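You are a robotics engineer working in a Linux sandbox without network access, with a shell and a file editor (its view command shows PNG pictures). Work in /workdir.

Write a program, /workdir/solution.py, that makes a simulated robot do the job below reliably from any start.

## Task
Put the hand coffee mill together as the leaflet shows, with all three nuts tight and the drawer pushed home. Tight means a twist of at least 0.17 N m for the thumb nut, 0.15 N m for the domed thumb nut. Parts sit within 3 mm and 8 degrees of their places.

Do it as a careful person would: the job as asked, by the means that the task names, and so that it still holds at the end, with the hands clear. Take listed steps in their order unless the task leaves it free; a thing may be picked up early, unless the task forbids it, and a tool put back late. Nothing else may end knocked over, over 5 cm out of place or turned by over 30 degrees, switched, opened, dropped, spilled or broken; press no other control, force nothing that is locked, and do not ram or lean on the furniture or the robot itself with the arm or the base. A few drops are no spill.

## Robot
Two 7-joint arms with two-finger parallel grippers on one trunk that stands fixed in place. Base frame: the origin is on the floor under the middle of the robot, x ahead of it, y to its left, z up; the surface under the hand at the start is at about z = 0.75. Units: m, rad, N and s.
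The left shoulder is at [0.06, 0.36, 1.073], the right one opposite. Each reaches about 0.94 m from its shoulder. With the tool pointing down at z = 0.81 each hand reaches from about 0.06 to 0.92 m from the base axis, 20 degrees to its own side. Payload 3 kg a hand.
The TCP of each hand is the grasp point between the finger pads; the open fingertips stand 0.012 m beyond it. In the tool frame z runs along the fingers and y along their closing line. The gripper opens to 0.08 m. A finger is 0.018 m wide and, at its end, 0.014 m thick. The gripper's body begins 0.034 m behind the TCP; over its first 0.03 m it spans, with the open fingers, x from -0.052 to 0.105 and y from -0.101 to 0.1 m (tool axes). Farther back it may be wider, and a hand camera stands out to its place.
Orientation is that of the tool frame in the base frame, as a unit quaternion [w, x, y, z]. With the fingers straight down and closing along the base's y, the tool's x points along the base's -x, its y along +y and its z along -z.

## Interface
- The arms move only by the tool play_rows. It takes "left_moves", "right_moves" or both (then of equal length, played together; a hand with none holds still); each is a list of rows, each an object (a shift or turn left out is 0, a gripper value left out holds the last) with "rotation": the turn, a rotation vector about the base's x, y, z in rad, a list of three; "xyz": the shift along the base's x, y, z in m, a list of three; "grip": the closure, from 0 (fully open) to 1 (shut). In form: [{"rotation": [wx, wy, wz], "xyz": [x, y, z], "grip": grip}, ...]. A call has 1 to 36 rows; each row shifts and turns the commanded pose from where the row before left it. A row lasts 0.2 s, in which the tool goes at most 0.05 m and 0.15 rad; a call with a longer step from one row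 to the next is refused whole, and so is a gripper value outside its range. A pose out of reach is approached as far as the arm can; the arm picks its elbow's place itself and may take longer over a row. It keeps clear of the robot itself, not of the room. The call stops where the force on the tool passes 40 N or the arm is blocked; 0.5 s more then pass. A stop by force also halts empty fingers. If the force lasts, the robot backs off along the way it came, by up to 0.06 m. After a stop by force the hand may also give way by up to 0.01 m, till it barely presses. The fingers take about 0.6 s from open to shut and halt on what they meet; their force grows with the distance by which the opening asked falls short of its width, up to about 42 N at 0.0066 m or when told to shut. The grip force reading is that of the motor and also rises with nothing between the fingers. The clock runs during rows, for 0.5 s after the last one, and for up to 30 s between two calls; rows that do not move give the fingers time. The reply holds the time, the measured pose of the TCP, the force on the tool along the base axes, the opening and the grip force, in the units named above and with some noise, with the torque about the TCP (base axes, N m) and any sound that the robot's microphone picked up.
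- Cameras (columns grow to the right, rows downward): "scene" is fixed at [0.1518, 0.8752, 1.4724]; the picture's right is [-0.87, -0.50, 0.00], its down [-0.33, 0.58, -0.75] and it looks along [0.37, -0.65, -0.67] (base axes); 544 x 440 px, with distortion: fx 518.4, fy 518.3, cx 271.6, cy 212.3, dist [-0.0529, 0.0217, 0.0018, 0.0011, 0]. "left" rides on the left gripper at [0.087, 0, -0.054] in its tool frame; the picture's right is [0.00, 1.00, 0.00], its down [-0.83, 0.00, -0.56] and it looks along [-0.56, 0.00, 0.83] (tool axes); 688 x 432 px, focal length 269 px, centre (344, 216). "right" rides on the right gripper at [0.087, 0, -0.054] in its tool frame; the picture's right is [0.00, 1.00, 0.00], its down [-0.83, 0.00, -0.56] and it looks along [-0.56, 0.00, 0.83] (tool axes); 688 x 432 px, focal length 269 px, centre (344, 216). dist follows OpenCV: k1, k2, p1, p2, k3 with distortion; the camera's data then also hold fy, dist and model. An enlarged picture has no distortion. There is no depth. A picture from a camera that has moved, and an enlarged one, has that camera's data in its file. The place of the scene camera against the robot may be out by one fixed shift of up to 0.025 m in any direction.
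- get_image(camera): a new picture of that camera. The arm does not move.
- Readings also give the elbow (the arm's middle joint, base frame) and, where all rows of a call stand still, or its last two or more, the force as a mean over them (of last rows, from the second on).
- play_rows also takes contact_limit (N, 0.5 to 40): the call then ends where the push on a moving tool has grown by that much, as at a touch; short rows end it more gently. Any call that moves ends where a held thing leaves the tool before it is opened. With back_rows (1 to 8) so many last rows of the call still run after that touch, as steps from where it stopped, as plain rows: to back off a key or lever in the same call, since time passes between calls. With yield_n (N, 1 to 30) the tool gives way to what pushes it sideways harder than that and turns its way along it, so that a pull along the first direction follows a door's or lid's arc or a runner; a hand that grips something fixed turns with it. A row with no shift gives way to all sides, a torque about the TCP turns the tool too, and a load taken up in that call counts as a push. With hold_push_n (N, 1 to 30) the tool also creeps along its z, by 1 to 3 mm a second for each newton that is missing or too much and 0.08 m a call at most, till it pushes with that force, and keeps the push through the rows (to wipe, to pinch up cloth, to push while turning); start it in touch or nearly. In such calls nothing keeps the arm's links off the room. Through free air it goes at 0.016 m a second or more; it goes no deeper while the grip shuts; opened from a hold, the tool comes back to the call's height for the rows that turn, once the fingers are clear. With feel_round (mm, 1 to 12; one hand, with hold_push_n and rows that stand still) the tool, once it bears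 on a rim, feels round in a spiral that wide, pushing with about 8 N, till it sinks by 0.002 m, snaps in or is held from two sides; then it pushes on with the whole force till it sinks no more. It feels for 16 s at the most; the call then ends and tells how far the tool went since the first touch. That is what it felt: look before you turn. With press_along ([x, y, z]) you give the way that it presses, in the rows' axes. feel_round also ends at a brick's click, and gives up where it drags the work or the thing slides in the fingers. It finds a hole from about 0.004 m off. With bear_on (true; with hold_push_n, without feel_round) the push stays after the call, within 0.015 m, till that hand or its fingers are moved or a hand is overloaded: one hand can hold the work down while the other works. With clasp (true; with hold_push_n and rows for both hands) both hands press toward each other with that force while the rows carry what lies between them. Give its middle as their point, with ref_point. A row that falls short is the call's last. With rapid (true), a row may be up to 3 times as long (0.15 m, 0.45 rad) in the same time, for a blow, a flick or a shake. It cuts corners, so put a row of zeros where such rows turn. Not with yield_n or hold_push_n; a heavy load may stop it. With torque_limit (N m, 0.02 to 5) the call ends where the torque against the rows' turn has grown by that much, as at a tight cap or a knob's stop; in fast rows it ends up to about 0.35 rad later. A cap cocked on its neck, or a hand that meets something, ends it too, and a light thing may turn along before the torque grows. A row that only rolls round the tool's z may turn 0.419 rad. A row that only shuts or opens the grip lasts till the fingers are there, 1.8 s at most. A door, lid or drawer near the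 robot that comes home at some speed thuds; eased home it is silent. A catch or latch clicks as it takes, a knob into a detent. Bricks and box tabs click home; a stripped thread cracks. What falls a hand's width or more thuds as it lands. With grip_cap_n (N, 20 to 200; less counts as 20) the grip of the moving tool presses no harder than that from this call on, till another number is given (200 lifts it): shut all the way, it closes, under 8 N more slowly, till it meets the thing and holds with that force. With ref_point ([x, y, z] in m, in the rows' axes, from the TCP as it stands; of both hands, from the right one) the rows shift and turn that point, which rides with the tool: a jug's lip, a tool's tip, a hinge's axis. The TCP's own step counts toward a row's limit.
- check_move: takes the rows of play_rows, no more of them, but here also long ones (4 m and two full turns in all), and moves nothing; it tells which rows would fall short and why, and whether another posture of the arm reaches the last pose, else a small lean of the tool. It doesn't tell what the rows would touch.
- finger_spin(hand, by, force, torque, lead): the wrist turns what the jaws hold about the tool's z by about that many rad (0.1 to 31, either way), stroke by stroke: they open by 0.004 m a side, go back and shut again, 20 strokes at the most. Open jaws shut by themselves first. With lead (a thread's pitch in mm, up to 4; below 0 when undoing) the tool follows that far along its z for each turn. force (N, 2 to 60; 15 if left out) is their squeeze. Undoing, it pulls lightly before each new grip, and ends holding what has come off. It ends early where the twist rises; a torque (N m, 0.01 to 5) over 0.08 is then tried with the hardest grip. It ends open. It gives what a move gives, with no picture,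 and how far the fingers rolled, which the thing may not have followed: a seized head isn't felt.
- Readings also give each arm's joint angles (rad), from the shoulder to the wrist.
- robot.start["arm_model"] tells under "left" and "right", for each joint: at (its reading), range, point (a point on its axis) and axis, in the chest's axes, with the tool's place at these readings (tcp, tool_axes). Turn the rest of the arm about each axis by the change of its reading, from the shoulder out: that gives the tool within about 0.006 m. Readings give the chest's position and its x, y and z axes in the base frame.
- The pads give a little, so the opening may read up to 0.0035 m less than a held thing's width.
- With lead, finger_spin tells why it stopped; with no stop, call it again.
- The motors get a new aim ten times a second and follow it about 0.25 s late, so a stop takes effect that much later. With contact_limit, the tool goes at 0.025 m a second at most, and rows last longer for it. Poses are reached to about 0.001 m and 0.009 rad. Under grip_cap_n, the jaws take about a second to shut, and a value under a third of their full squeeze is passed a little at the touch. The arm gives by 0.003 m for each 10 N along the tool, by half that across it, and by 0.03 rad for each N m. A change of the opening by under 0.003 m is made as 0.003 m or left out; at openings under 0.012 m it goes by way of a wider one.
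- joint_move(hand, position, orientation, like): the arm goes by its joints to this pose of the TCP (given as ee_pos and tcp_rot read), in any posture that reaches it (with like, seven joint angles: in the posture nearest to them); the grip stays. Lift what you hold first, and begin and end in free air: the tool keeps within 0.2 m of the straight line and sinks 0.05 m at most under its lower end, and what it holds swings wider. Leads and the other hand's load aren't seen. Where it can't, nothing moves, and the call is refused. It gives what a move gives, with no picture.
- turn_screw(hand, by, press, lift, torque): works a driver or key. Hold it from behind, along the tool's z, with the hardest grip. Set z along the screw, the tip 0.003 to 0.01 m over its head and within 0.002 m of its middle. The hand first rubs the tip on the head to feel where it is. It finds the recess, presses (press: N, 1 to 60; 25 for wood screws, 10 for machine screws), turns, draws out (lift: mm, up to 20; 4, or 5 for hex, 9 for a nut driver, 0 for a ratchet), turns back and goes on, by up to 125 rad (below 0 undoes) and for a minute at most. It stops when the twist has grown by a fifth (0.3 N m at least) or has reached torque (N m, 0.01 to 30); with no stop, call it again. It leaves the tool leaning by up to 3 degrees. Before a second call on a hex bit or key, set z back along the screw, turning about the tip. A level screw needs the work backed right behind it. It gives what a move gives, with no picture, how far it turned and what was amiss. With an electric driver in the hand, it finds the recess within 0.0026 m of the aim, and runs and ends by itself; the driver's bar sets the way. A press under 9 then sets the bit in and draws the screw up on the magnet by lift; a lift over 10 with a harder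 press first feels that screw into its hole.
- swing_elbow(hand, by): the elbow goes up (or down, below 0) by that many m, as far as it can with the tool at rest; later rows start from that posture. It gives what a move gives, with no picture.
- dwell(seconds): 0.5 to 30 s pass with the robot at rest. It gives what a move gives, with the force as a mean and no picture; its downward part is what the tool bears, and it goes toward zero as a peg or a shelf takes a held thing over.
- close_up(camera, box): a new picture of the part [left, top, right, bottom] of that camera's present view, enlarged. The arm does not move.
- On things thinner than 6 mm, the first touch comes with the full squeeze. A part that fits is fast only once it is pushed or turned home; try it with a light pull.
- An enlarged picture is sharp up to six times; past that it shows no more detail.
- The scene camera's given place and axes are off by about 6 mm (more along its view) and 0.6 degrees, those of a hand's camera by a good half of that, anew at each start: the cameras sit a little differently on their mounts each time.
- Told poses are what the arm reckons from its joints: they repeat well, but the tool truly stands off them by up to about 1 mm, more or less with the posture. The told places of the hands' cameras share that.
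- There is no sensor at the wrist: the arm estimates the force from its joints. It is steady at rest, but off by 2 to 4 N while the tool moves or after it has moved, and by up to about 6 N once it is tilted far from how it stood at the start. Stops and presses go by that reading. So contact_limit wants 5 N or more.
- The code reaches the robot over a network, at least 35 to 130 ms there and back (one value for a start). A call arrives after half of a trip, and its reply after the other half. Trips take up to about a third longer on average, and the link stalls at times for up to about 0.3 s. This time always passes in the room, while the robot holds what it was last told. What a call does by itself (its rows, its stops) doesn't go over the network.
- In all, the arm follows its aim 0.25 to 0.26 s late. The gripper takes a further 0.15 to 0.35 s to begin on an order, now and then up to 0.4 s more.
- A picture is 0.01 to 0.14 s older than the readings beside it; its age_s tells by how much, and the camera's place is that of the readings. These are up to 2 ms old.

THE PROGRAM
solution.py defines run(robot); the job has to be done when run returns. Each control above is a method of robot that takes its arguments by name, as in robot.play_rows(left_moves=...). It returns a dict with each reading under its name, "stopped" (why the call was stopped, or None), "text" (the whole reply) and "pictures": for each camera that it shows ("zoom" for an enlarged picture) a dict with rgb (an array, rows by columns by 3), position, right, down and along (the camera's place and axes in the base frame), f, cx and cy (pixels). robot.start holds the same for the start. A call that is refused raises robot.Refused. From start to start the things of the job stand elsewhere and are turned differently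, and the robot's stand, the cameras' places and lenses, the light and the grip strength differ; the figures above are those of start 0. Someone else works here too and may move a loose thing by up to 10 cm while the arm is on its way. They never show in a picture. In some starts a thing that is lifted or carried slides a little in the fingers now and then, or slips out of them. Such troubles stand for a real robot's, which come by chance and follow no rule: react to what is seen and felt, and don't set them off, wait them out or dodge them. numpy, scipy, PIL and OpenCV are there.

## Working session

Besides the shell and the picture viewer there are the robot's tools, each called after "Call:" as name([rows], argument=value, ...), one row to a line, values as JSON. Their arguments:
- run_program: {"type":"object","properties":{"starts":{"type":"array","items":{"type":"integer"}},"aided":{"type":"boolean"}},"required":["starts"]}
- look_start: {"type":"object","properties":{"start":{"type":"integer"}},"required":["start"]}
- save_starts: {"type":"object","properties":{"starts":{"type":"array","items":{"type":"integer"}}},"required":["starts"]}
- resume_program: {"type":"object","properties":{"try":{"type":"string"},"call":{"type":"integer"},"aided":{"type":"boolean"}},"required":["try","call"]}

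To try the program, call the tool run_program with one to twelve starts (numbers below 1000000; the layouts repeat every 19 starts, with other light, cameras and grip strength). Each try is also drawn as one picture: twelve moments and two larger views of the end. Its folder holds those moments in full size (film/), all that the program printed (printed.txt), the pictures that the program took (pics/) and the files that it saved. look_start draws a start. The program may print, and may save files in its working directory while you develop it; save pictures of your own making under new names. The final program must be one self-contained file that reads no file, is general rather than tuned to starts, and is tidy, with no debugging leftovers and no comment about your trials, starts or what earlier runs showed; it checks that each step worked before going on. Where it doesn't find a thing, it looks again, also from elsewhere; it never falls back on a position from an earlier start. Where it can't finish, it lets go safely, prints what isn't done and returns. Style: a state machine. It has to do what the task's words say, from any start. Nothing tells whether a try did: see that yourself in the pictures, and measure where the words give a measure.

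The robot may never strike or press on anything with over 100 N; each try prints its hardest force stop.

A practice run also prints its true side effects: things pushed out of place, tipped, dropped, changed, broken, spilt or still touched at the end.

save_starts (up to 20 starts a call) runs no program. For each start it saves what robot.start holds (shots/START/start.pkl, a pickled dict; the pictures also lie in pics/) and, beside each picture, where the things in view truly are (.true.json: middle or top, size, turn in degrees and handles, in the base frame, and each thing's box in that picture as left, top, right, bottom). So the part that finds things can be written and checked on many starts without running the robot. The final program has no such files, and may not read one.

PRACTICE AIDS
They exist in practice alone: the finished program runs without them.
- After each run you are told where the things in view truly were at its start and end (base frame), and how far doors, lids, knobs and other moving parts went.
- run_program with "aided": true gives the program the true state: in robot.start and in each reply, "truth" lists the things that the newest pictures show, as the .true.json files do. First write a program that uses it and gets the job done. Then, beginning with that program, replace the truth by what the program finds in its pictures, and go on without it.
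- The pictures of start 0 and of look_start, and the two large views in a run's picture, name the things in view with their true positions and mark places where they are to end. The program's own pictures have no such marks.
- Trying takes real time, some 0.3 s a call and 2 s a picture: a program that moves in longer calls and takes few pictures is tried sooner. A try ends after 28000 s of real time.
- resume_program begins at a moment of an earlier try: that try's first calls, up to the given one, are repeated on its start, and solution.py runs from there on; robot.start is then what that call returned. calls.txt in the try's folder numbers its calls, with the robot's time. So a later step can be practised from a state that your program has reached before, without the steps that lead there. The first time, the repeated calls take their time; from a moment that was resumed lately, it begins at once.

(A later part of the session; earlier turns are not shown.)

```bash
cd /workdir; python3 -c "
import pickle,numpy as np,cv2,json,glob
print(cv2.__version__, np.__version__)
import scipy; print(scipy.__version__)
ims=[]
for i in range(19):
    s=pickle.load(open(f'shots/{i}/start.pkl','rb'))
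    im=s['pictures']['scene']['rgb'][:,:,::-1].copy()
    cv2.putText(im,str(i),(5,25),0,1,(0,255,255),2)
    ims.append(cv2.resize(im,(544,440)))
    print(i,s['left_ee_pos'],s['right_ee_pos'],s['left_tcp_rot'],s['pictures']['scene']['position'],s['pictures']['scene']['along'],s['pictures']['left']['f'],s['chest position'])
ims.append(ims[0]*0)
cv2.imwrite('m1.png',np.vstack([np.hstack(ims[i*3:i*3+3]) for i in range(3)]))
cv2.imwrite('m2.png',np.vstack([np.hstack(ims[9+i*3:9+i*3+3]) for i in range(3)]))
for i in range(19):
    th={}
    for c in ['scene','left','right']:
        for t in json.load(open(f'shots/{i}/pics/000_{c}.true.json'))['things']:
            th[(t['name'],tuple(t['centre']))]=t
    print('--',i)
    for k in sorted(th): t=th[k]; print('  ',t['name'],t['centre'],t['size'],t['yaw'],t['tilt'],t['foot_top_z'], {a:b for a,b in t.items() if a not in ('name','centre','size','yaw','tilt','foot_top_z','box')})
"; python3 -c "help('modules')" 2>/dev/null | tail -80
```

```text
4.12.0 2.3.5
1.16.1
0 [0.4731, 0.3902, 1.1225] [0.5654, -0.0155, 1.13] [-0.001, 0.001, 1.0, 0.0] [0.1518 0.8752 1.4724] [ 0.3711 -0.6462 -0.6668] 269.1 [0.0, 0.0001, 1.073]
1 [0.3405, 0.4586, 1.0868] [0.4629, -0.4787, 1.1149] [0.0, -0.001, 1.0, -0.001] [ 0.1395 -0.3309  1.7744] [ 0.3676  0.5291 -0.7648] 269.1 [-0.0001, 0.0001, 1.0731]
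2 [0.3888, 0.3421, 1.0595] [0.4846, -0.0295, 1.069] [0.0, 0.0, 1.0, 0.0] [0.2507 0.8412 1.5979] [ 0.3774 -0.558  -0.7391] 269.1 [-0.0001, 0.0001, 1.073]
3 [0.3962, 0.4054, 1.1076] [0.4851, 0.0144, 1.0501] [0.0, 0.001, 1.0, 0.0] [0.2322 1.0408 1.8163] [ 0.2313 -0.61   -0.7579] 269.1 [-0.0, 0.0002, 1.0731]
4 [0.4038, 0.3959, 1.1336] [0.5312, -0.0317, 1.111] [0.0, 0.0, 1.0, 0.0] [0.2087 0.7736 1.5259] [ 0.3005 -0.5573 -0.774 ] 269.1 [0.0003, -0.0002, 1.0731]
5 [0.4326, 0.5076, 1.1233] [0.4055, 0.0616, 1.1071] [0.0, 0.0, 1.0, 0.0] [0.132  0.956  1.4161] [ 0.416  -0.6614 -0.6241] 269.1 [-0.0001, -0.0001, 1.073]
6 [0.353, 0.4273, 1.0459] [0.4059, 0.06, 1.0663] [0.0, 0.0, 1.0, 0.0] [0.2612 1.0032 1.5168] [ 0.1987 -0.7019 -0.684 ] 269.1 [-0.0002, 0.0001, 1.0731]
7 [0.3649, 0.5563, 1.1223] [0.4059, 0.0624, 1.051] [0.001, 0.001, 1.0, 0.001] [0.3148 0.0698 1.7406] [ 0.1994  0.3015 -0.9324] 269.1 [-0.0, -0.0, 1.073]
8 [0.3908, 0.3772, 1.1041] [0.5518, -0.0055, 1.0487] [0.0, 0.0, 1.0, 0.0] [0.1465 0.9771 1.4223] [ 0.3609 -0.7302 -0.5802] 269.1 [0.0, -0.0001, 1.0729]
9 [0.5246, 0.424, 1.0972] [0.5762, -0.0991, 1.0805] [0.0, 0.0, 1.0, 0.0] [0.3905 0.2311 1.8115] [ 0.1872 -0.0794 -0.9791] 269.1 [0.0, -0.0, 1.073]
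10 [0.3716, 0.4871, 1.1285] [0.4843, 0.0287, 1.0758] [0.0, 0.0, 1.0, 0.0] [-0.0259 -0.1324  1.396 ] [ 0.637   0.4889 -0.5959] 269.1 [0.0001, 0.0002, 1.073]
11 [0.4002, 0.347, 1.0324] [0.5601, 0.0357, 1.0399] [0.0, 0.0, 1.0, 0.0] [0.29   0.9035 1.4325] [ 0.2567 -0.731  -0.6322] 269.1 [-0.0, -0.0001, 1.073]
12 [0.4824, 0.4908, 1.1331] [0.4835, 0.0345, 1.0446] [0.0, 0.001, 1.0, 0.0] [0.3677 0.9163 1.4615] [ 0.1887 -0.6837 -0.7049] 269.1 [-0.0, -0.0, 1.073]
13 [0.4575, 0.3978, 1.0721] [0.4829, -0.0472, 1.0278] [0.0, 0.0, 1.0, 0.0] [0.3896 0.9896 1.4148] [ 0.1698 -0.7923 -0.5861] 269.1 [-0.0001, -0.0, 1.0731]
14 [0.429, 0.4355, 1.0315] [0.5569, -0.0017, 1.0971] [0.001, 0.001, 1.0, 0.0] [-0.065   1.0643  1.72  ] [ 0.4491 -0.5708 -0.6874] 269.1 [0.0, -0.0001, 1.0729]
15 [0.4208, 0.3435, 1.0667] [0.4805, -0.0675, 1.0399] [0.0, 0.0, 1.0, 0.0] [0.2373 0.996  1.5501] [ 0.3026 -0.6461 -0.7007] 269.1 [0.0001, -0.0001, 1.073]
16 [0.3749, 0.4364, 1.1038] [0.4831, 0.0461, 1.0384] [0.0, 0.0, 1.0, 0.0] [0.2344 1.0322 1.3396] [ 0.286  -0.7812 -0.5549] 269.1 [0.0, -0.0002, 1.0729]
17 [0.4653, 0.4916, 1.1122] [0.4844, 0.0299, 1.0883] [0.0, 0.001, 1.0, 0.0] [0.1058 0.988  1.5256] [ 0.4092 -0.6445 -0.6459] 269.1 [0.0, 0.0, 1.073]
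18 [0.507, 0.4413, 1.0513] [0.5776, -0.0868, 1.1192] [-0.001, 0.001, 1.0, 0.0] [0.2024 1.0325 1.2282] [ 0.4179 -0.8338 -0.3607] 269.1 [0.0002, 0.0002, 1.073]
-- 0
   burr spindle [0.753, 0.283, 0.808] [0.034, 0.034, 0.117] -66.0 0 [0.75, 0.867] {}
   cherry syrup [0.718, -0.245, 0.816] [0.05, 0.05, 0.132] -98.0 0 [0.75, 0.882] {}
   crank [0.488, 0.1, 0.769] [0.108, 0.026, 0.038] 25.0 0 [0.75, 0.788] {}
   domed thumb nut [0.756, 0.195, 0.76] [0.025, 0.025, 0.02] 28.0 0 [0.75, 0.769] {}
   grounds drawer [0.495, -0.053, 0.771] [0.09, 0.143, 0.042] 137.0 0 [0.75, 0.792] {}
   hopper [0.667, 0.592, 0.777] [0.186, 0.082, 0.054] 71.0 0 [0.75, 0.804] {}
   mill case [0.622, 0.269, 0.802] [0.148, 0.148, 0.105] -2.0 0 [0.75, 0.855] {}
   mint syrup [0.558, -0.24, 0.816] [0.05, 0.05, 0.132] -87.0 0 [0.75, 0.882] {}
   ring burr [0.444, 0.287, 0.765] [0.065, 0.047, 0.031] -62.0 0 [0.75, 0.781] {}
   thrust collar [0.552, 0.386, 0.754] [0.032, 0.032, 0.008] -53.0 0 [0.75, 0.758] {}
   thumb nut [0.44, 0.187, 0.759] [0.025, 0.025, 0.018] -108.0 0 [0.75, 0.768] {}
   thumb nut [0.771, 0.056, 0.759] [0.025, 0.025, 0.018] 58.0 0 [0.75, 0.768] {}
   vanilla syrup [0.628, -0.165, 0.816] [0.05, 0.05, 0.132] -84.0 0 [0.75, 0.882] {}
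-- 1
   burr spindle [0.595, 0.226, 0.808] [0.034, 0.034, 0.117] 99.0 0 [0.75, 0.867] {}
   crank [0.773, 0.015, 0.769] [0.108, 0.026, 0.038] 175.0 0 [0.75, 0.788] {}
   dip pump [0.783, -0.61, 0.832] [0.026, 0.026, 0.152] -90.0 0 [0.756, 0.908] {}
   dip pump [0.783, -0.555, 0.832] [0.026, 0.026, 0.152] -90.0 0 [0.756, 0.908] {}
   domed thumb nut [0.565, 0.162, 0.76] [0.025, 0.025, 0.02] -77.0 0 [0.75, 0.769] {}
   grounds drawer [0.533, 0.05, 0.771] [0.09, 0.143, 0.042] 93.0 0 [0.75, 0.792] {}
   hopper [0.659, 0.554, 0.777] [0.186, 0.082, 0.054] 93.0 0 [0.75, 0.804] {}
   mill case [0.762, 0.296, 0.802] [0.148, 0.148, 0.105] -173.0 0 [0.75, 0.855] {}
   mint syrup [0.608, -0.19, 0.816] [0.05, 0.05, 0.132] -87.0 0 [0.75, 0.882] {}
   ring burr [0.505, 0.416, 0.765] [0.065, 0.047, 0.031] 16.0 0 [0.75, 0.781] {}
   syrup stand [0.663, -0.38, 0.767] [0.256, 0.084, 0.034] -90.0 0 [0.75, 0.784] {}
   thrust collar [0.67, 0.421, 0.754] [0.032, 0.032, 0.008] 147.0 0 [0.75, 0.758] {}
   thumb nut [0.576, 0.43, 0.759] [0.025, 0.025, 0.018] 60.0 0 [0.75, 0.768] {}
   thumb nut [0.58, 0.327, 0.759] [0.025, 0.025, 0.018] 117.0 0 [0.75, 0.768] {}
-- 2
   burr spindle [0.522, 0.325, 0.808] [0.034, 0.034, 0.117] -53.0 0 [0.75, 0.867] {}
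   cherry syrup [0.718, -0.245, 0.816] [0.05, 0.05, 0.132] -98.0 0 [0.75, 0.882] {}
   crank [0.429, 0.275, 0.769] [0.108, 0.026, 0.038] -64.0 0 [0.75, 0.788] {}
   domed thumb nut [0.604, -0.068, 0.76] [0.025, 0.025, 0.02] 22.0 0 [0.75, 0.769] {}
   grounds drawer [0.849, -0.067, 0.771] [0.09, 0.143, 0.042] -55.0 0 [0.75, 0.792] {}
   hopper [0.667, 0.592, 0.777] [0.186, 0.082, 0.054] 137.0 0 [0.75, 0.804] {}
   mill case [0.657, 0.207, 0.802] [0.148, 0.148, 0.105] -170.0 0 [0.75, 0.855] {}
   mint syrup [0.558, -0.24, 0.816] [0.05, 0.05, 0.132] -87.0 0 [0.75, 0.882] {}
   ring burr [0.606, 0.409, 0.765] [0.065, 0.047, 0.031] 15.0 0 [0.75, 0.781] {}
   thrust collar [0.682, 0.371, 0.754] [0.032, 0.032, 0.008] 58.0 0 [0.75, 0.758] {}
   thumb nut [0.471, 0.05, 0.759] [0.025, 0.025, 0.018] 157.0 0 [0.75, 0.768] {}
   thumb nut [0.673, 0.05, 0.759] [0.025, 0.025, 0.018] 152.0 0 [0.75, 0.768] {}
   vanilla syrup [0.628, -0.165, 0.816] [0.05, 0.05, 0.132] -84.0 0 [0.75, 0.882] {}
-- 3
   burr spindle [0.655, 0.105, 0.808] [0.034, 0.034, 0.117] -68.0 0 [0.75, 0.867] {}
   cherry syrup [0.718, -0.245, 0.816] [0.05, 0.05, 0.132] -98.0 0 [0.75, 0.882] {}
   crank [0.72, 0.065, 0.769] [0.108, 0.026, 0.038] -95.0 0 [0.75, 0.788] {}
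   domed thumb nut [0.573, 0.389, 0.76] [0.025, 0.025, 0.02] 84.0 0 [0.75, 0.769] {}
   grounds drawer [0.492, 0.065, 0.771] [0.09, 0.143, 0.042] -1.0 0 [0.75, 0.792] {}
   hopper [0.692, 0.539, 0.777] [0.186, 0.082, 0.054] 176.0 0 [0.75, 0.804] {}
   mill case [0.664, 0.262, 0.802] [0.148, 0.148, 0.105] -85.0 0 [0.75, 0.855] {}
   mint syrup [0.558, -0.24, 0.816] [0.05, 0.05, 0.132] -87.0 0 [0.75, 0.882] {}
   ring burr [0.533, 0.33, 0.765] [0.065, 0.047, 0.031] -1.0 0 [0.75, 0.781] {}
   thrust collar [0.766, 0.393, 0.754] [0.032, 0.032, 0.008] 95.0 0 [0.75, 0.758] {}
   thumb nut [0.666, -0.007, 0.759] [0.025, 0.025, 0.018] 155.0 0 [0.75, 0.768] {}
   thumb nut [0.785, 0.035, 0.759] [0.025, 0.025, 0.018] 41.0 0 [0.75, 0.768] {}
   vanilla syrup [0.628, -0.165, 0.816] [0.05, 0.05, 0.132] -84.0 0 [0.75, 0.882] {}
-- 4
   burr spindle [0.625, 0.599, 0.808] [0.034, 0.034, 0.117] 93.0 0 [0.75, 0.867] {}
   cherry syrup [0.718, -0.245, 0.816] [0.05, 0.05, 0.132] -98.0 0 [0.75, 0.882] {}
   crank [0.621, 0.076, 0.769] [0.108, 0.026, 0.038] 99.0 0 [0.75, 0.788] {}
   domed thumb nut [0.464, 0.207, 0.76] [0.025, 0.025, 0.02] -128.0 0 [0.75, 0.769] {}
   grounds drawer [0.472, 0.026, 0.771] [0.09, 0.143, 0.042] 129.0 0 [0.75, 0.792] {}
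   hopper [0.429, 0.484, 0.777] [0.186, 0.082, 0.054] 103.0 0 [0.75, 0.804] {}
   mill case [0.695, 0.293, 0.802] [0.148, 0.148, 0.105] 57.0 0 [0.75, 0.855] {}
   mint syrup [0.558, -0.24, 0.816] [0.05, 0.05, 0.132] -87.0 0 [0.75, 0.882] {}
   ring burr [0.5, 0.31, 0.765] [0.065, 0.047, 0.031] -161.0 0 [0.75, 0.781] {}
   thrust collar [0.529, 0.22, 0.754] [0.032, 0.032, 0.008] -83.0 0 [0.75, 0.758] {}
   thumb nut [0.725, 0.098, 0.759] [0.025, 0.025, 0.018] 93.0 0 [0.75, 0.768] {}
   thumb nut [0.775, 0.089, 0.759] [0.025, 0.025, 0.018] -76.0 0 [0.75, 0.768] {}
   vanilla syrup [0.628, -0.165, 0.816] [0.05, 0.05, 0.132] -84.0 0 [0.75, 0.882] {}
-- 5
   burr spindle [0.708, 0.544, 0.808] [0.034, 0.034, 0.117] -82.0 0 [0.75, 0.867] {}
   crank [0.655, -0.032, 0.769] [0.108, 0.026, 0.038] 22.0 0 [0.75, 0.788] {}
   domed thumb nut [0.452, 0.155, 0.76] [0.025, 0.025, 0.02] -129.0 0 [0.75, 0.769] {}
   grounds drawer [0.574, 0.121, 0.771] [0.09, 0.143, 0.042] 131.0 0 [0.75, 0.792] {}
   hopper [0.535, 0.667, 0.777] [0.186, 0.082, 0.054] -180.0 0 [0.75, 0.804] {}
   mill case [0.617, 0.328, 0.802] [0.148, 0.148, 0.105] 152.0 0 [0.75, 0.855] {}
   mint syrup [0.508, -0.19, 0.816] [0.05, 0.05, 0.132] -87.0 0 [0.75, 0.882] {}
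   ring burr [0.615, 0.507, 0.765] [0.065, 0.047, 0.031] -117.0 0 [0.75, 0.781] {}
   thrust collar [0.528, 0.469, 0.754] [0.032, 0.032, 0.008] 42.0 0 [0.75, 0.758] {}
   thumb nut [0.709, 0.039, 0.759] [0.025, 0.025, 0.018] -53.0 0 [0.75, 0.768] {}
   thumb nut [0.709, 0.17, 0.759] [0.025, 0.025, 0.018] -158.0 0 [0.75, 0.768] {}
   vanilla syrup [0.578, -0.115, 0.816] [0.05, 0.05, 0.132] -84.0 0 [0.75, 0.882] {}
-- 6
   burr spindle [0.763, 0.351, 0.808] [0.034, 0.034, 0.117] 81.0 0 [0.75, 0.867] {}
   crank [0.706, 0.038, 0.769] [0.108, 0.026, 0.038] 77.0 0 [0.75, 0.788] {}
   domed thumb nut [0.483, 0.094, 0.76] [0.025, 0.025, 0.02] -20.0 0 [0.75, 0.769] {}
   grounds drawer [0.356, 0.166, 0.771] [0.09, 0.143, 0.042] -57.0 0 [0.75, 0.792] {}
   hopper [0.657, 0.597, 0.777] [0.186, 0.082, 0.054] 120.0 0 [0.75, 0.804] {}
   mill case [0.637, 0.263, 0.802] [0.148, 0.148, 0.105] 174.0 0 [0.75, 0.855] {}
   mint syrup [0.558, -0.24, 0.816] [0.05, 0.05, 0.132] -87.0 0 [0.75, 0.882] {}
   ring burr [0.601, 0.442, 0.765] [0.065, 0.047, 0.031] 147.0 0 [0.75, 0.781] {}
   thrust collar [0.51, 0.36, 0.754] [0.032, 0.032, 0.008] 87.0 0 [0.75, 0.758] {}
   thumb nut [0.427, 0.376, 0.759] [0.025, 0.025, 0.018] 166.0 0 [0.75, 0.768] {}
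   thumb nut [0.593, 0.109, 0.759] [0.025, 0.025, 0.018] 106.0 0 [0.75, 0.768] {}
   vanilla syrup [0.628, -0.165, 0.816] [0.05, 0.05, 0.132] -84.0 0 [0.75, 0.882] {}
-- 7
   burr spindle [0.491, 0.161, 0.808] [0.034, 0.034, 0.117] 61.0 0 [0.75, 0.867] {}
   cherry syrup [0.668, -0.195, 0.816] [0.05, 0.05, 0.132] -98.0 0 [0.75, 0.882] {}
   crank [0.602, 0.159, 0.769] [0.108, 0.026, 0.038] 14.0 0 [0.75, 0.788] {}
   domed thumb nut [0.662, 0.425, 0.76] [0.025, 0.025, 0.02] 1.0 0 [0.75, 0.769] {}
   grounds drawer [0.536, 0.014, 0.771] [0.09, 0.143, 0.042] -82.0 0 [0.75, 0.792] {}
   hopper [0.556, 0.62, 0.777] [0.186, 0.082, 0.054] -159.0 0 [0.75, 0.804] {}
   mill case [0.664, 0.305, 0.802] [0.148, 0.148, 0.105] -91.0 0 [0.75, 0.855] {}
   mint syrup [0.508, -0.19, 0.816] [0.05, 0.05, 0.132] -87.0 0 [0.75, 0.882] {}
   ring burr [0.405, 0.332, 0.765] [0.065, 0.047, 0.031] 172.0 0 [0.75, 0.781] {}
   thrust collar [0.493, 0.505, 0.754] [0.032, 0.032, 0.008] 127.0 0 [0.75, 0.758] {}
   thumb nut [0.532, 0.359, 0.759] [0.025, 0.025, 0.018] 137.0 0 [0.75, 0.768] {}
   thumb nut [0.698, 0.181, 0.759] [0.025, 0.025, 0.018] -101.0 0 [0.75, 0.768] {}
   vanilla syrup [0.578, -0.115, 0.816] [0.05, 0.05, 0.132] -84.0 0 [0.75, 0.882] {}
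-- 8
   burr spindle [0.665, 0.585, 0.808] [0.034, 0.034, 0.117] 23.0 0 [0.75, 0.867] {}
   cherry syrup [0.668, -0.195, 0.816] [0.05, 0.05, 0.132] -98.0 0 [0.75, 0.882] {}
   crank [0.74, 0.078, 0.769] [0.108, 0.026, 0.038] -101.0 0 [0.75, 0.788] {}
   domed thumb nut [0.528, 0.368, 0.76] [0.025, 0.025, 0.02] -127.0 0 [0.75, 0.769] {}
   grounds drawer [0.571, 0.036, 0.771] [0.09, 0.143, 0.042] -49.0 0 [0.75, 0.792] {}
   hopper [0.552, 0.527, 0.777] [0.186, 0.082, 0.054] 106.0 0 [0.75, 0.804] {}
   mill case [0.653, 0.28, 0.802] [0.148, 0.148, 0.105] -175.0 0 [0.75, 0.855] {}
   mint syrup [0.508, -0.19, 0.816] [0.05, 0.05, 0.132] -87.0 0 [0.75, 0.882] {}
   ring burr [0.4, 0.495, 0.765] [0.065, 0.047, 0.031] -156.0 0 [0.75, 0.781] {}
   thrust collar [0.392, 0.212, 0.754] [0.032, 0.032, 0.008] -82.0 0 [0.75, 0.758] {}
   thumb nut [0.473, 0.291, 0.759] [0.025, 0.025, 0.018] -128.0 0 [0.75, 0.768] {}
   thumb nut [0.868, 0.042, 0.759] [0.025, 0.025, 0.018] 15.0 0 [0.75, 0.768] {}
   vanilla syrup [0.578, -0.115, 0.816] [0.05, 0.05, 0.132] -84.0 0 [0.75, 0.882] {}
-- 9
   burr spindle [0.481, 0.362, 0.808] [0.034, 0.034, 0.117] -2.0 0 [0.75, 0.867] {}
   cherry syrup [0.718, -0.245, 0.816] [0.05, 0.05, 0.132] -98.0 0 [0.75, 0.882] {}
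   crank [0.741, -0.005, 0.769] [0.108, 0.026, 0.038] 42.0 0 [0.75, 0.788] {}
   domed thumb nut [0.72, 0.08, 0.76] [0.025, 0.025, 0.02] 45.0 0 [0.75, 0.769] {}
   grounds drawer [0.456, -0.057, 0.771] [0.09, 0.143, 0.042] -168.0 0 [0.75, 0.792] {}
   hopper [0.736, 0.598, 0.777] [0.186, 0.082, 0.054] -10.0 0 [0.75, 0.804] {}
   mill case [0.723, 0.198, 0.802] [0.148, 0.148, 0.105] 180.0 0 [0.75, 0.855] {}
   mint syrup [0.558, -0.24, 0.816] [0.05, 0.05, 0.132] -87.0 0 [0.75, 0.882] {}
   ring burr [0.582, 0.101, 0.765] [0.065, 0.047, 0.031] -14.0 0 [0.75, 0.781] {}
   thrust collar [0.685, 0.444, 0.754] [0.032, 0.032, 0.008] 11.0 0 [0.75, 0.758] {}
   thumb nut [0.531, 0.238, 0.759] [0.025, 0.025, 0.018] 32.0 0 [0.75, 0.768] {}
   thumb nut [0.6, -0.035, 0.759] [0.025, 0.025, 0.018] -155.0 0 [0.75, 0.768] {}
   vanilla syrup [0.628, -0.165, 0.816] [0.05, 0.05, 0.132] -84.0 0 [0.75, 0.882] {}
-- 10
   burr spindle [0.635, 0.338, 0.808] [0.034, 0.034, 0.117] 35.0 0 [0.75, 0.867] {}
   cherry syrup [0.668, -0.195, 0.816] [0.05, 0.05, 0.132] -98.0 0 [0.75, 0.882] {}
   crank [0.634, 0.175, 0.769] [0.108, 0.026, 0.038] -64.0 0 [0.75, 0.788] {}
   domed thumb nut [0.696, 0.057, 0.76] [0.025, 0.025, 0.02] 70.0 0 [0.75, 0.769] {}
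   grounds drawer [0.532, 0.03, 0.771] [0.09, 0.143, 0.042] -81.0 0 [0.75, 0.792] {}
   hopper [0.567, 0.638, 0.777] [0.186, 0.082, 0.054] 164.0 0 [0.75, 0.804] {}
   mill case [0.477, 0.32, 0.802] [0.148, 0.148, 0.105] 66.0 0 [0.75, 0.855] {}
   mint syrup [0.508, -0.19, 0.816] [0.05, 0.05, 0.132] -87.0 0 [0.75, 0.882] {}
   ring burr [0.578, 0.495, 0.765] [0.065, 0.047, 0.031] 65.0 0 [0.75, 0.781] {}
   thrust collar [0.697, 0.328, 0.754] [0.032, 0.032, 0.008] 158.0 0 [0.75, 0.758] {}
   thumb nut [0.406, 0.469, 0.759] [0.025, 0.025, 0.018] 98.0 0 [0.75, 0.768] {}
   thumb nut [0.418, 0.158, 0.759] [0.025, 0.025, 0.018] -83.0 0 [0.75, 0.768] {}
   vanilla syrup [0.578, -0.115, 0.816] [0.05, 0.05, 0.132] -84.0 0 [0.75, 0.882] {}
-- 11
   burr spindle [0.661, 0.186, 0.808] [0.034, 0.034, 0.117] -13.0 0 [0.75, 0.867] {}
   cherry syrup [0.718, -0.245, 0.816] [0.05, 0.05, 0.132] -98.0 0 [0.75, 0.882] {}
   crank [0.788, 0.001, 0.769] [0.108, 0.026, 0.038] -2.0 0 [0.75, 0.788] {}
   domed thumb nut [0.65, 0.269, 0.76] [0.025, 0.025, 0.02] 163.0 0 [0.75, 0.769] {}
   grounds drawer [0.584, -0.015, 0.771] [0.09, 0.143, 0.042] -28.0 0 [0.75, 0.792] {}
   hopper [0.647, 0.518, 0.777] [0.186, 0.082, 0.054] 4.0 0 [0.75, 0.804] {}
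   mill case [0.501, 0.2, 0.802] [0.148, 0.148, 0.105] -36.0 0 [0.75, 0.855] {}
   mint syrup [0.558, -0.24, 0.816] [0.05, 0.05, 0.132] -87.0 0 [0.75, 0.882] {}
   ring burr [0.548, 0.358, 0.765] [0.065, 0.047, 0.031] 151.0 0 [0.75, 0.781] {}
   thrust collar [0.444, 0.381, 0.754] [0.032, 0.032, 0.008] -127.0 0 [0.75, 0.758] {}
   thumb nut [0.711, 0.08, 0.759] [0.025, 0.025, 0.018] -140.0 0 [0.75, 0.768] {}
   thumb nut [0.722, 0.281, 0.759] [0.025, 0.025, 0.018] -88.0 0 [0.75, 0.768] {}
   vanilla syrup [0.628, -0.165, 0.816] [0.05, 0.05, 0.132] -84.0 0 [0.75, 0.882] {}
-- 12
   burr spindle [0.66, 0.425, 0.808] [0.034, 0.034, 0.117] -68.0 0 [0.75, 0.867] {}
   cherry syrup [0.718, -0.245, 0.816] [0.05, 0.05, 0.132] -98.0 0 [0.75, 0.882] {}
   crank [0.562, 0.144, 0.769] [0.108, 0.026, 0.038] -174.0 0 [0.75, 0.788] {}
   domed thumb nut [0.693, 0.153, 0.76] [0.025, 0.025, 0.02] 162.0 0 [0.75, 0.769] {}
   grounds drawer [0.575, -0.047, 0.771] [0.09, 0.143, 0.042] -110.0 0 [0.75, 0.792] {}
   hopper [0.47, 0.475, 0.777] [0.186, 0.082, 0.054] -114.0 0 [0.75, 0.804] {}
   mill case [0.674, 0.265, 0.802] [0.148, 0.148, 0.105] -91.0 0 [0.75, 0.855] {}
   mint syrup [0.558, -0.24, 0.816] [0.05, 0.05, 0.132] -87.0 0 [0.75, 0.882] {}
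   ring burr [0.517, 0.307, 0.765] [0.065, 0.047, 0.031] 50.0 0 [0.75, 0.781] {}
   thrust collar [0.595, 0.621, 0.754] [0.032, 0.032, 0.008] 26.0 0 [0.75, 0.758] {}
   thumb nut [0.378, 0.188, 0.759] [0.025, 0.025, 0.018] -50.0 0 [0.75, 0.768] {}
   thumb nut [0.618, 0.053, 0.759] [0.025, 0.025, 0.018] -152.0 0 [0.75, 0.768] {}
   vanilla syrup [0.628, -0.165, 0.816] [0.05, 0.05, 0.132] -84.0 0 [0.75, 0.882] {}
-- 13
   burr spindle [0.678, 0.533, 0.808] [0.034, 0.034, 0.117] 12.0 0 [0.75, 0.867] {}
   cherry syrup [0.718, -0.245, 0.816] [0.05, 0.05, 0.132] -98.0 0 [0.75, 0.882] {}
   crank [0.731, 0.03, 0.769] [0.108, 0.026, 0.038] 79.0 0 [0.75, 0.788] {}
   domed thumb nut [0.822, -0.082, 0.76] [0.025, 0.025, 0.02] 71.0 0 [0.75, 0.769] {}
   grounds drawer [0.518, 0.02, 0.771] [0.09, 0.143, 0.042] -78.0 0 [0.75, 0.792] {}
   hopper [0.594, 0.47, 0.777] [0.186, 0.082, 0.054] 91.0 0 [0.75, 0.804] {}
   mill case [0.662, 0.209, 0.802] [0.148, 0.148, 0.105] -88.0 0 [0.75, 0.855] {}
   mint syrup [0.558, -0.24, 0.816] [0.05, 0.05, 0.132] -87.0 0 [0.75, 0.882] {}
   ring burr [0.489, 0.223, 0.765] [0.065, 0.047, 0.031] 159.0 0 [0.75, 0.781] {}
   thrust collar [0.538, 0.296, 0.754] [0.032, 0.032, 0.008] 52.0 0 [0.75, 0.758] {}
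   thumb nut [0.541, 0.349, 0.759] [0.025, 0.025, 0.018] -90.0 0 [0.75, 0.768] {}
   thumb nut [0.544, 0.112, 0.759] [0.025, 0.025, 0.018] 34.0 0 [0.75, 0.768] {}
   vanilla syrup [0.628, -0.165, 0.816] [0.05, 0.05, 0.132] -84.0 0 [0.75, 0.882] {}
-- 14
   burr spindle [0.51, 0.443, 0.808] [0.034, 0.034, 0.117] -137.0 0 [0.75, 0.867] {}
   cherry syrup [0.718, -0.145, 0.816] [0.05, 0.05, 0.132] -98.0 0 [0.75, 0.882] {}
   crank [0.71, 0.212, 0.769] [0.108, 0.026, 0.038] 165.0 0 [0.75, 0.788] {}
   domed thumb nut [0.424, 0.216, 0.76] [0.025, 0.025, 0.02] 179.0 0 [0.75, 0.769] {}
   grounds drawer [0.519, 0.042, 0.771] [0.09, 0.143, 0.042] -180.0 0 [0.75, 0.792] {}
   hopper [0.62, 0.716, 0.777] [0.186, 0.082, 0.054] 170.0 0 [0.75, 0.804] {}
   mill case [0.663, 0.36, 0.802] [0.148, 0.148, 0.105] -90.0 0 [0.75, 0.855] {}
   mint syrup [0.558, -0.14, 0.816] [0.05, 0.05, 0.132] -87.0 0 [0.75, 0.882] {}
   ring burr [0.593, 0.218, 0.765] [0.065, 0.047, 0.031] 131.0 0 [0.75, 0.781] {}
   thrust collar [0.762, 0.514, 0.754] [0.032, 0.032, 0.008] 95.0 0 [0.75, 0.758] {}
   thumb nut [0.496, 0.174, 0.759] [0.025, 0.025, 0.018] 65.0 0 [0.75, 0.768] {}
   thumb nut [0.53, 0.371, 0.759] [0.025, 0.025, 0.018] 117.0 0 [0.75, 0.768] {}
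   vanilla syrup [0.628, -0.065, 0.816] [0.05, 0.05, 0.132] -84.0 0 [0.75, 0.882] {}
-- 15
   burr spindle [0.612, 0.435, 0.808] [0.034, 0.034, 0.117] -81.0 0 [0.75, 0.867] {}
   cherry syrup [0.768, -0.195, 0.816] [0.05, 0.05, 0.132] -98.0 0 [0.75, 0.882] {}
   crank [0.73, 0.273, 0.769] [0.108, 0.026, 0.038] -178.0 0 [0.75, 0.788] {}
   domed thumb nut [0.547, 0.372, 0.76] [0.025, 0.025, 0.02] -132.0 0 [0.75, 0.769] {}
   grounds drawer [0.779, 0.018, 0.771] [0.09, 0.143, 0.042] -156.0 0 [0.75, 0.792] {}
   hopper [0.62, 0.652, 0.777] [0.186, 0.082, 0.054] 57.0 0 [0.75, 0.804] {}
   mill case [0.5, 0.075, 0.802] [0.148, 0.148, 0.105] 10.0 0 [0.75, 0.855] {}
   mint syrup [0.608, -0.19, 0.816] [0.05, 0.05, 0.132] -87.0 0 [0.75, 0.882] {}
   ring burr [0.539, 0.229, 0.765] [0.065, 0.047, 0.031] 129.0 0 [0.75, 0.781] {}
   thrust collar [0.706, 0.502, 0.754] [0.032, 0.032, 0.008] -3.0 0 [0.75, 0.758] {}
   thumb nut [0.543, 0.474, 0.759] [0.025, 0.025, 0.018] -63.0 0 [0.75, 0.768] {}
   thumb nut [0.714, 0.325, 0.759] [0.025, 0.025, 0.018] -61.0 0 [0.75, 0.768] {}
   vanilla syrup [0.678, -0.115, 0.816] [0.05, 0.05, 0.132] -84.0 0 [0.75, 0.882] {}
-- 16
   burr spindle [0.355, 0.459, 0.808] [0.034, 0.034, 0.117] -89.0 0 [0.75, 0.867] {}
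   cherry syrup [0.668, -0.195, 0.816] [0.05, 0.05, 0.132] -98.0 0 [0.75, 0.882] {}
   crank [0.475, 0.343, 0.769] [0.108, 0.026, 0.038] 109.0 0 [0.75, 0.788] {}
   domed thumb nut [0.573, 0.139, 0.76] [0.025, 0.025, 0.02] 171.0 0 [0.75, 0.769] {}
   grounds drawer [0.453, 0.094, 0.771] [0.09, 0.143, 0.042] 115.0 0 [0.75, 0.792] {}
   hopper [0.698, 0.569, 0.777] [0.186, 0.082, 0.054] 93.0 0 [0.75, 0.804] {}
   mill case [0.653, 0.303, 0.802] [0.148, 0.148, 0.105] 76.0 0 [0.75, 0.855] {}
   mint syrup [0.508, -0.19, 0.816] [0.05, 0.05, 0.132] -87.0 0 [0.75, 0.882] {}
   ring burr [0.497, 0.45, 0.765] [0.065, 0.047, 0.031] 160.0 0 [0.75, 0.781] {}
   thrust collar [0.567, 0.68, 0.754] [0.032, 0.032, 0.008] -122.0 0 [0.75, 0.758] {}
   thumb nut [0.364, 0.33, 0.759] [0.025, 0.025, 0.018] -167.0 0 [0.75, 0.768] {}
   thumb nut [0.466, 0.243, 0.759] [0.025, 0.025, 0.018] 15.0 0 [0.75, 0.768] {}
   vanilla syrup [0.578, -0.115, 0.816] [0.05, 0.05, 0.132] -84.0 0 [0.75, 0.882] {}
-- 17
   burr spindle [0.681, 0.264, 0.808] [0.034, 0.034, 0.117] -80.0 0 [0.75, 0.867] {}
   cherry syrup [0.668, -0.145, 0.816] [0.05, 0.05, 0.132] -98.0 0 [0.75, 0.882] {}
   crank [0.723, 0.067, 0.769] [0.108, 0.026, 0.038] -159.0 0 [0.75, 0.788] {}
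   domed thumb nut [0.734, 0.141, 0.76] [0.025, 0.025, 0.02] -67.0 0 [0.75, 0.769] {}
   grounds drawer [0.554, 0.137, 0.771] [0.09, 0.143, 0.042] -19.0 0 [0.75, 0.792] {}
   hopper [0.689, 0.669, 0.777] [0.186, 0.082, 0.054] 157.0 0 [0.75, 0.804] {}
   mill case [0.66, 0.402, 0.802] [0.148, 0.148, 0.105] -85.0 0 [0.75, 0.855] {}
   mint syrup [0.508, -0.14, 0.816] [0.05, 0.05, 0.132] -87.0 0 [0.75, 0.882] {}
   ring burr [0.409, 0.385, 0.765] [0.065, 0.047, 0.031] -57.0 0 [0.75, 0.781] {}
   thrust collar [0.542, 0.475, 0.754] [0.032, 0.032, 0.008] 123.0 0 [0.75, 0.758] {}
   thumb nut [0.318, 0.248, 0.759] [0.025, 0.025, 0.018] -133.0 0 [0.75, 0.768] {}
   thumb nut [0.47, 0.31, 0.759] [0.025, 0.025, 0.018] -105.0 0 [0.75, 0.768] {}
   vanilla syrup [0.578, -0.065, 0.816] [0.05, 0.05, 0.132] -84.0 0 [0.75, 0.882] {}
-- 18
   burr spindle [0.483, 0.374, 0.808] [0.034, 0.034, 0.117] 124.0 0 [0.75, 0.867] {}
   cherry syrup [0.768, -0.245, 0.816] [0.05, 0.05, 0.132] -98.0 0 [0.75, 0.882] {}
   crank [0.82, -0.044, 0.769] [0.108, 0.026, 0.038] -61.0 0 [0.75, 0.788] {}
   domed thumb nut [0.714, 0.393, 0.76] [0.025, 0.025, 0.02] 23.0 0 [0.75, 0.769] {}
   grounds drawer [0.615, -0.019, 0.771] [0.09, 0.143, 0.042] -48.0 0 [0.75, 0.792] {}
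   hopper [0.726, 0.531, 0.777] [0.186, 0.082, 0.054] -68.0 0 [0.75, 0.804] {}
   mill case [0.696, 0.193, 0.802] [0.148, 0.148, 0.105] 180.0 0 [0.75, 0.855] {}
   mint syrup [0.608, -0.24, 0.816] [0.05, 0.05, 0.132] -87.0 0 [0.75, 0.882] {}
   ring burr [0.56, 0.357, 0.765] [0.065, 0.047, 0.031] 0.0 0 [0.75, 0.781] {}
   thrust collar [0.572, 0.179, 0.754] [0.032, 0.032, 0.008] -160.0 0 [0.75, 0.758] {}
   thumb nut [0.441, 0.162, 0.759] [0.025, 0.025, 0.018] 161.0 0 [0.75, 0.768] {}
   thumb nut [0.448, 0.266, 0.759] [0.025, 0.025, 0.018] 10.0 0 [0.75, 0.768] {}
   vanilla syrup [0.678, -0.165, 0.816] [0.05, 0.05, 0.132] -84.0 0 [0.75, 0.882] {}
__future__          _string             fileinput           resource
__hello__           _strptime           fnmatch             rlcompleter
__phello__          _struct             fractions           robot_link
_abc                _suggestions        fsspec              runpy
_aix_support        _symtable           ftplib              sched
_android_support    _sysconfig          functools           scipy
_apple_support      _sysconfigdata__linux_x86_64-linux-gnu gc                  secrets
_ast                _testbuffer         genericpath         select
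_asyncio            _testcapi           getopt              selectors
_bisect             _testclinic         getpass             shelve
_blake2             _testclinic_limited gettext             shlex
_bz2                _testexternalinspection glfw                shutil
_codecs             _testimportmultiple glob                signal
_codecs_cn          _testinternalcapi   graphlib            site
_codecs_hk          _testlimitedcapi    grp                 smtplib
_codecs_iso2022     _testmultiphase     gzip                socket
_codecs_jp          _testsinglephase    hashlib             socketserver
_codecs_kr          _thread             heapq               sqlite3
_codecs_tw          _threading_local    hmac                sre_compile
_collections        _tokenize           html                sre_constants
_collections_abc    _tracemalloc        http                sre_parse
_colorize           _typing             idlelib             ssl
_compat_pickle      _uuid               imaplib             stat
_compression        _warnings           importlib           statistics
_contextvars        _weakref            importlib_resources string
_csv                _weakrefset         inspect             stringprep
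_ctypes             _xxtestfuzz         io                  struct
_ctypes_test        _zoneinfo           ipaddress           subprocess
_curses             abc                 itertools           symtable
_curses_panel       absl                json                sys
_datetime           antigravity         keyword             sysconfig
_dbm                argparse            linecache           syslog
_decimal            array               locale              tabnanny
_elementtree        ast                 logging             tarfile
_functools          asyncio             lzma                tempfile
_gdbm               atexit              mailbox             termios
_hashlib            base64              marshal             test
_heapq              bdb                 math                textwrap
_imp                binascii            mimetypes           this
_interpchannels     bisect              mmap                threading
_interpqueues       builtins            modulefinder        time
_interpreters       bz2                 mujoco              timeit
_io                 cProfile            multiprocessing     tkinter
_ios_support        calendar            netrc               token
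_json               cmath               ntpath              tokenize
_locale             cmd                 nturl2path          tomllib
_lsprof             code                numbers             trace
_lzma               codecs              numpy               traceback
_markupbase         codeop              opcode              tracemalloc
_md5                collections         operator            tty
_multibytecodec     colorsys            optparse            turtle
_multiprocessing    compileall          os                  turtledemo
_opcode             concurrent          pathlib             types
_opcode_metadata    configparser        pdb                 typing
_operator           contextlib          pickle              typing_extensions
_osx_support        contextvars         pickletools         unicodedata
_pickle             copy                pkgutil             unittest
_posixshmem         copyreg             platform            urllib
_posixsubprocess    csv                 plistlib            uuid
_py_abc             ctypes              poplib              venv
_pydatetime         curses              posix               warnings
_pydecimal          cv2                 posixpath           wave
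_pyio               dataclasses         pprint              weakref
_pylong             datetime            profile             webbrowser
_pyrepl             dbm                 pstats              wsgiref
_queue              decimal             pty                 xml
_random             difflib             pwd                 xmlrpc
_sha1               dis                 py_compile          xxlimited
_sha2               doctest             pyclbr              xxlimited_35
_sha3               email               pydoc               xxsubtype
_signal             encodings           pydoc_data          zipapp
_sitebuiltins       ensurepip           pyexpat             zipfile
_socket             enum                queue               zipimport
_sqlite3            errno               quopri              zipp
_sre                etils               random              zlib
_ssl                faulthandler        re                  zoneinfo

Enter any module name to get more help.  Or, type "modules spam" to search
for modules whose name or summary contain the string "spam".
```

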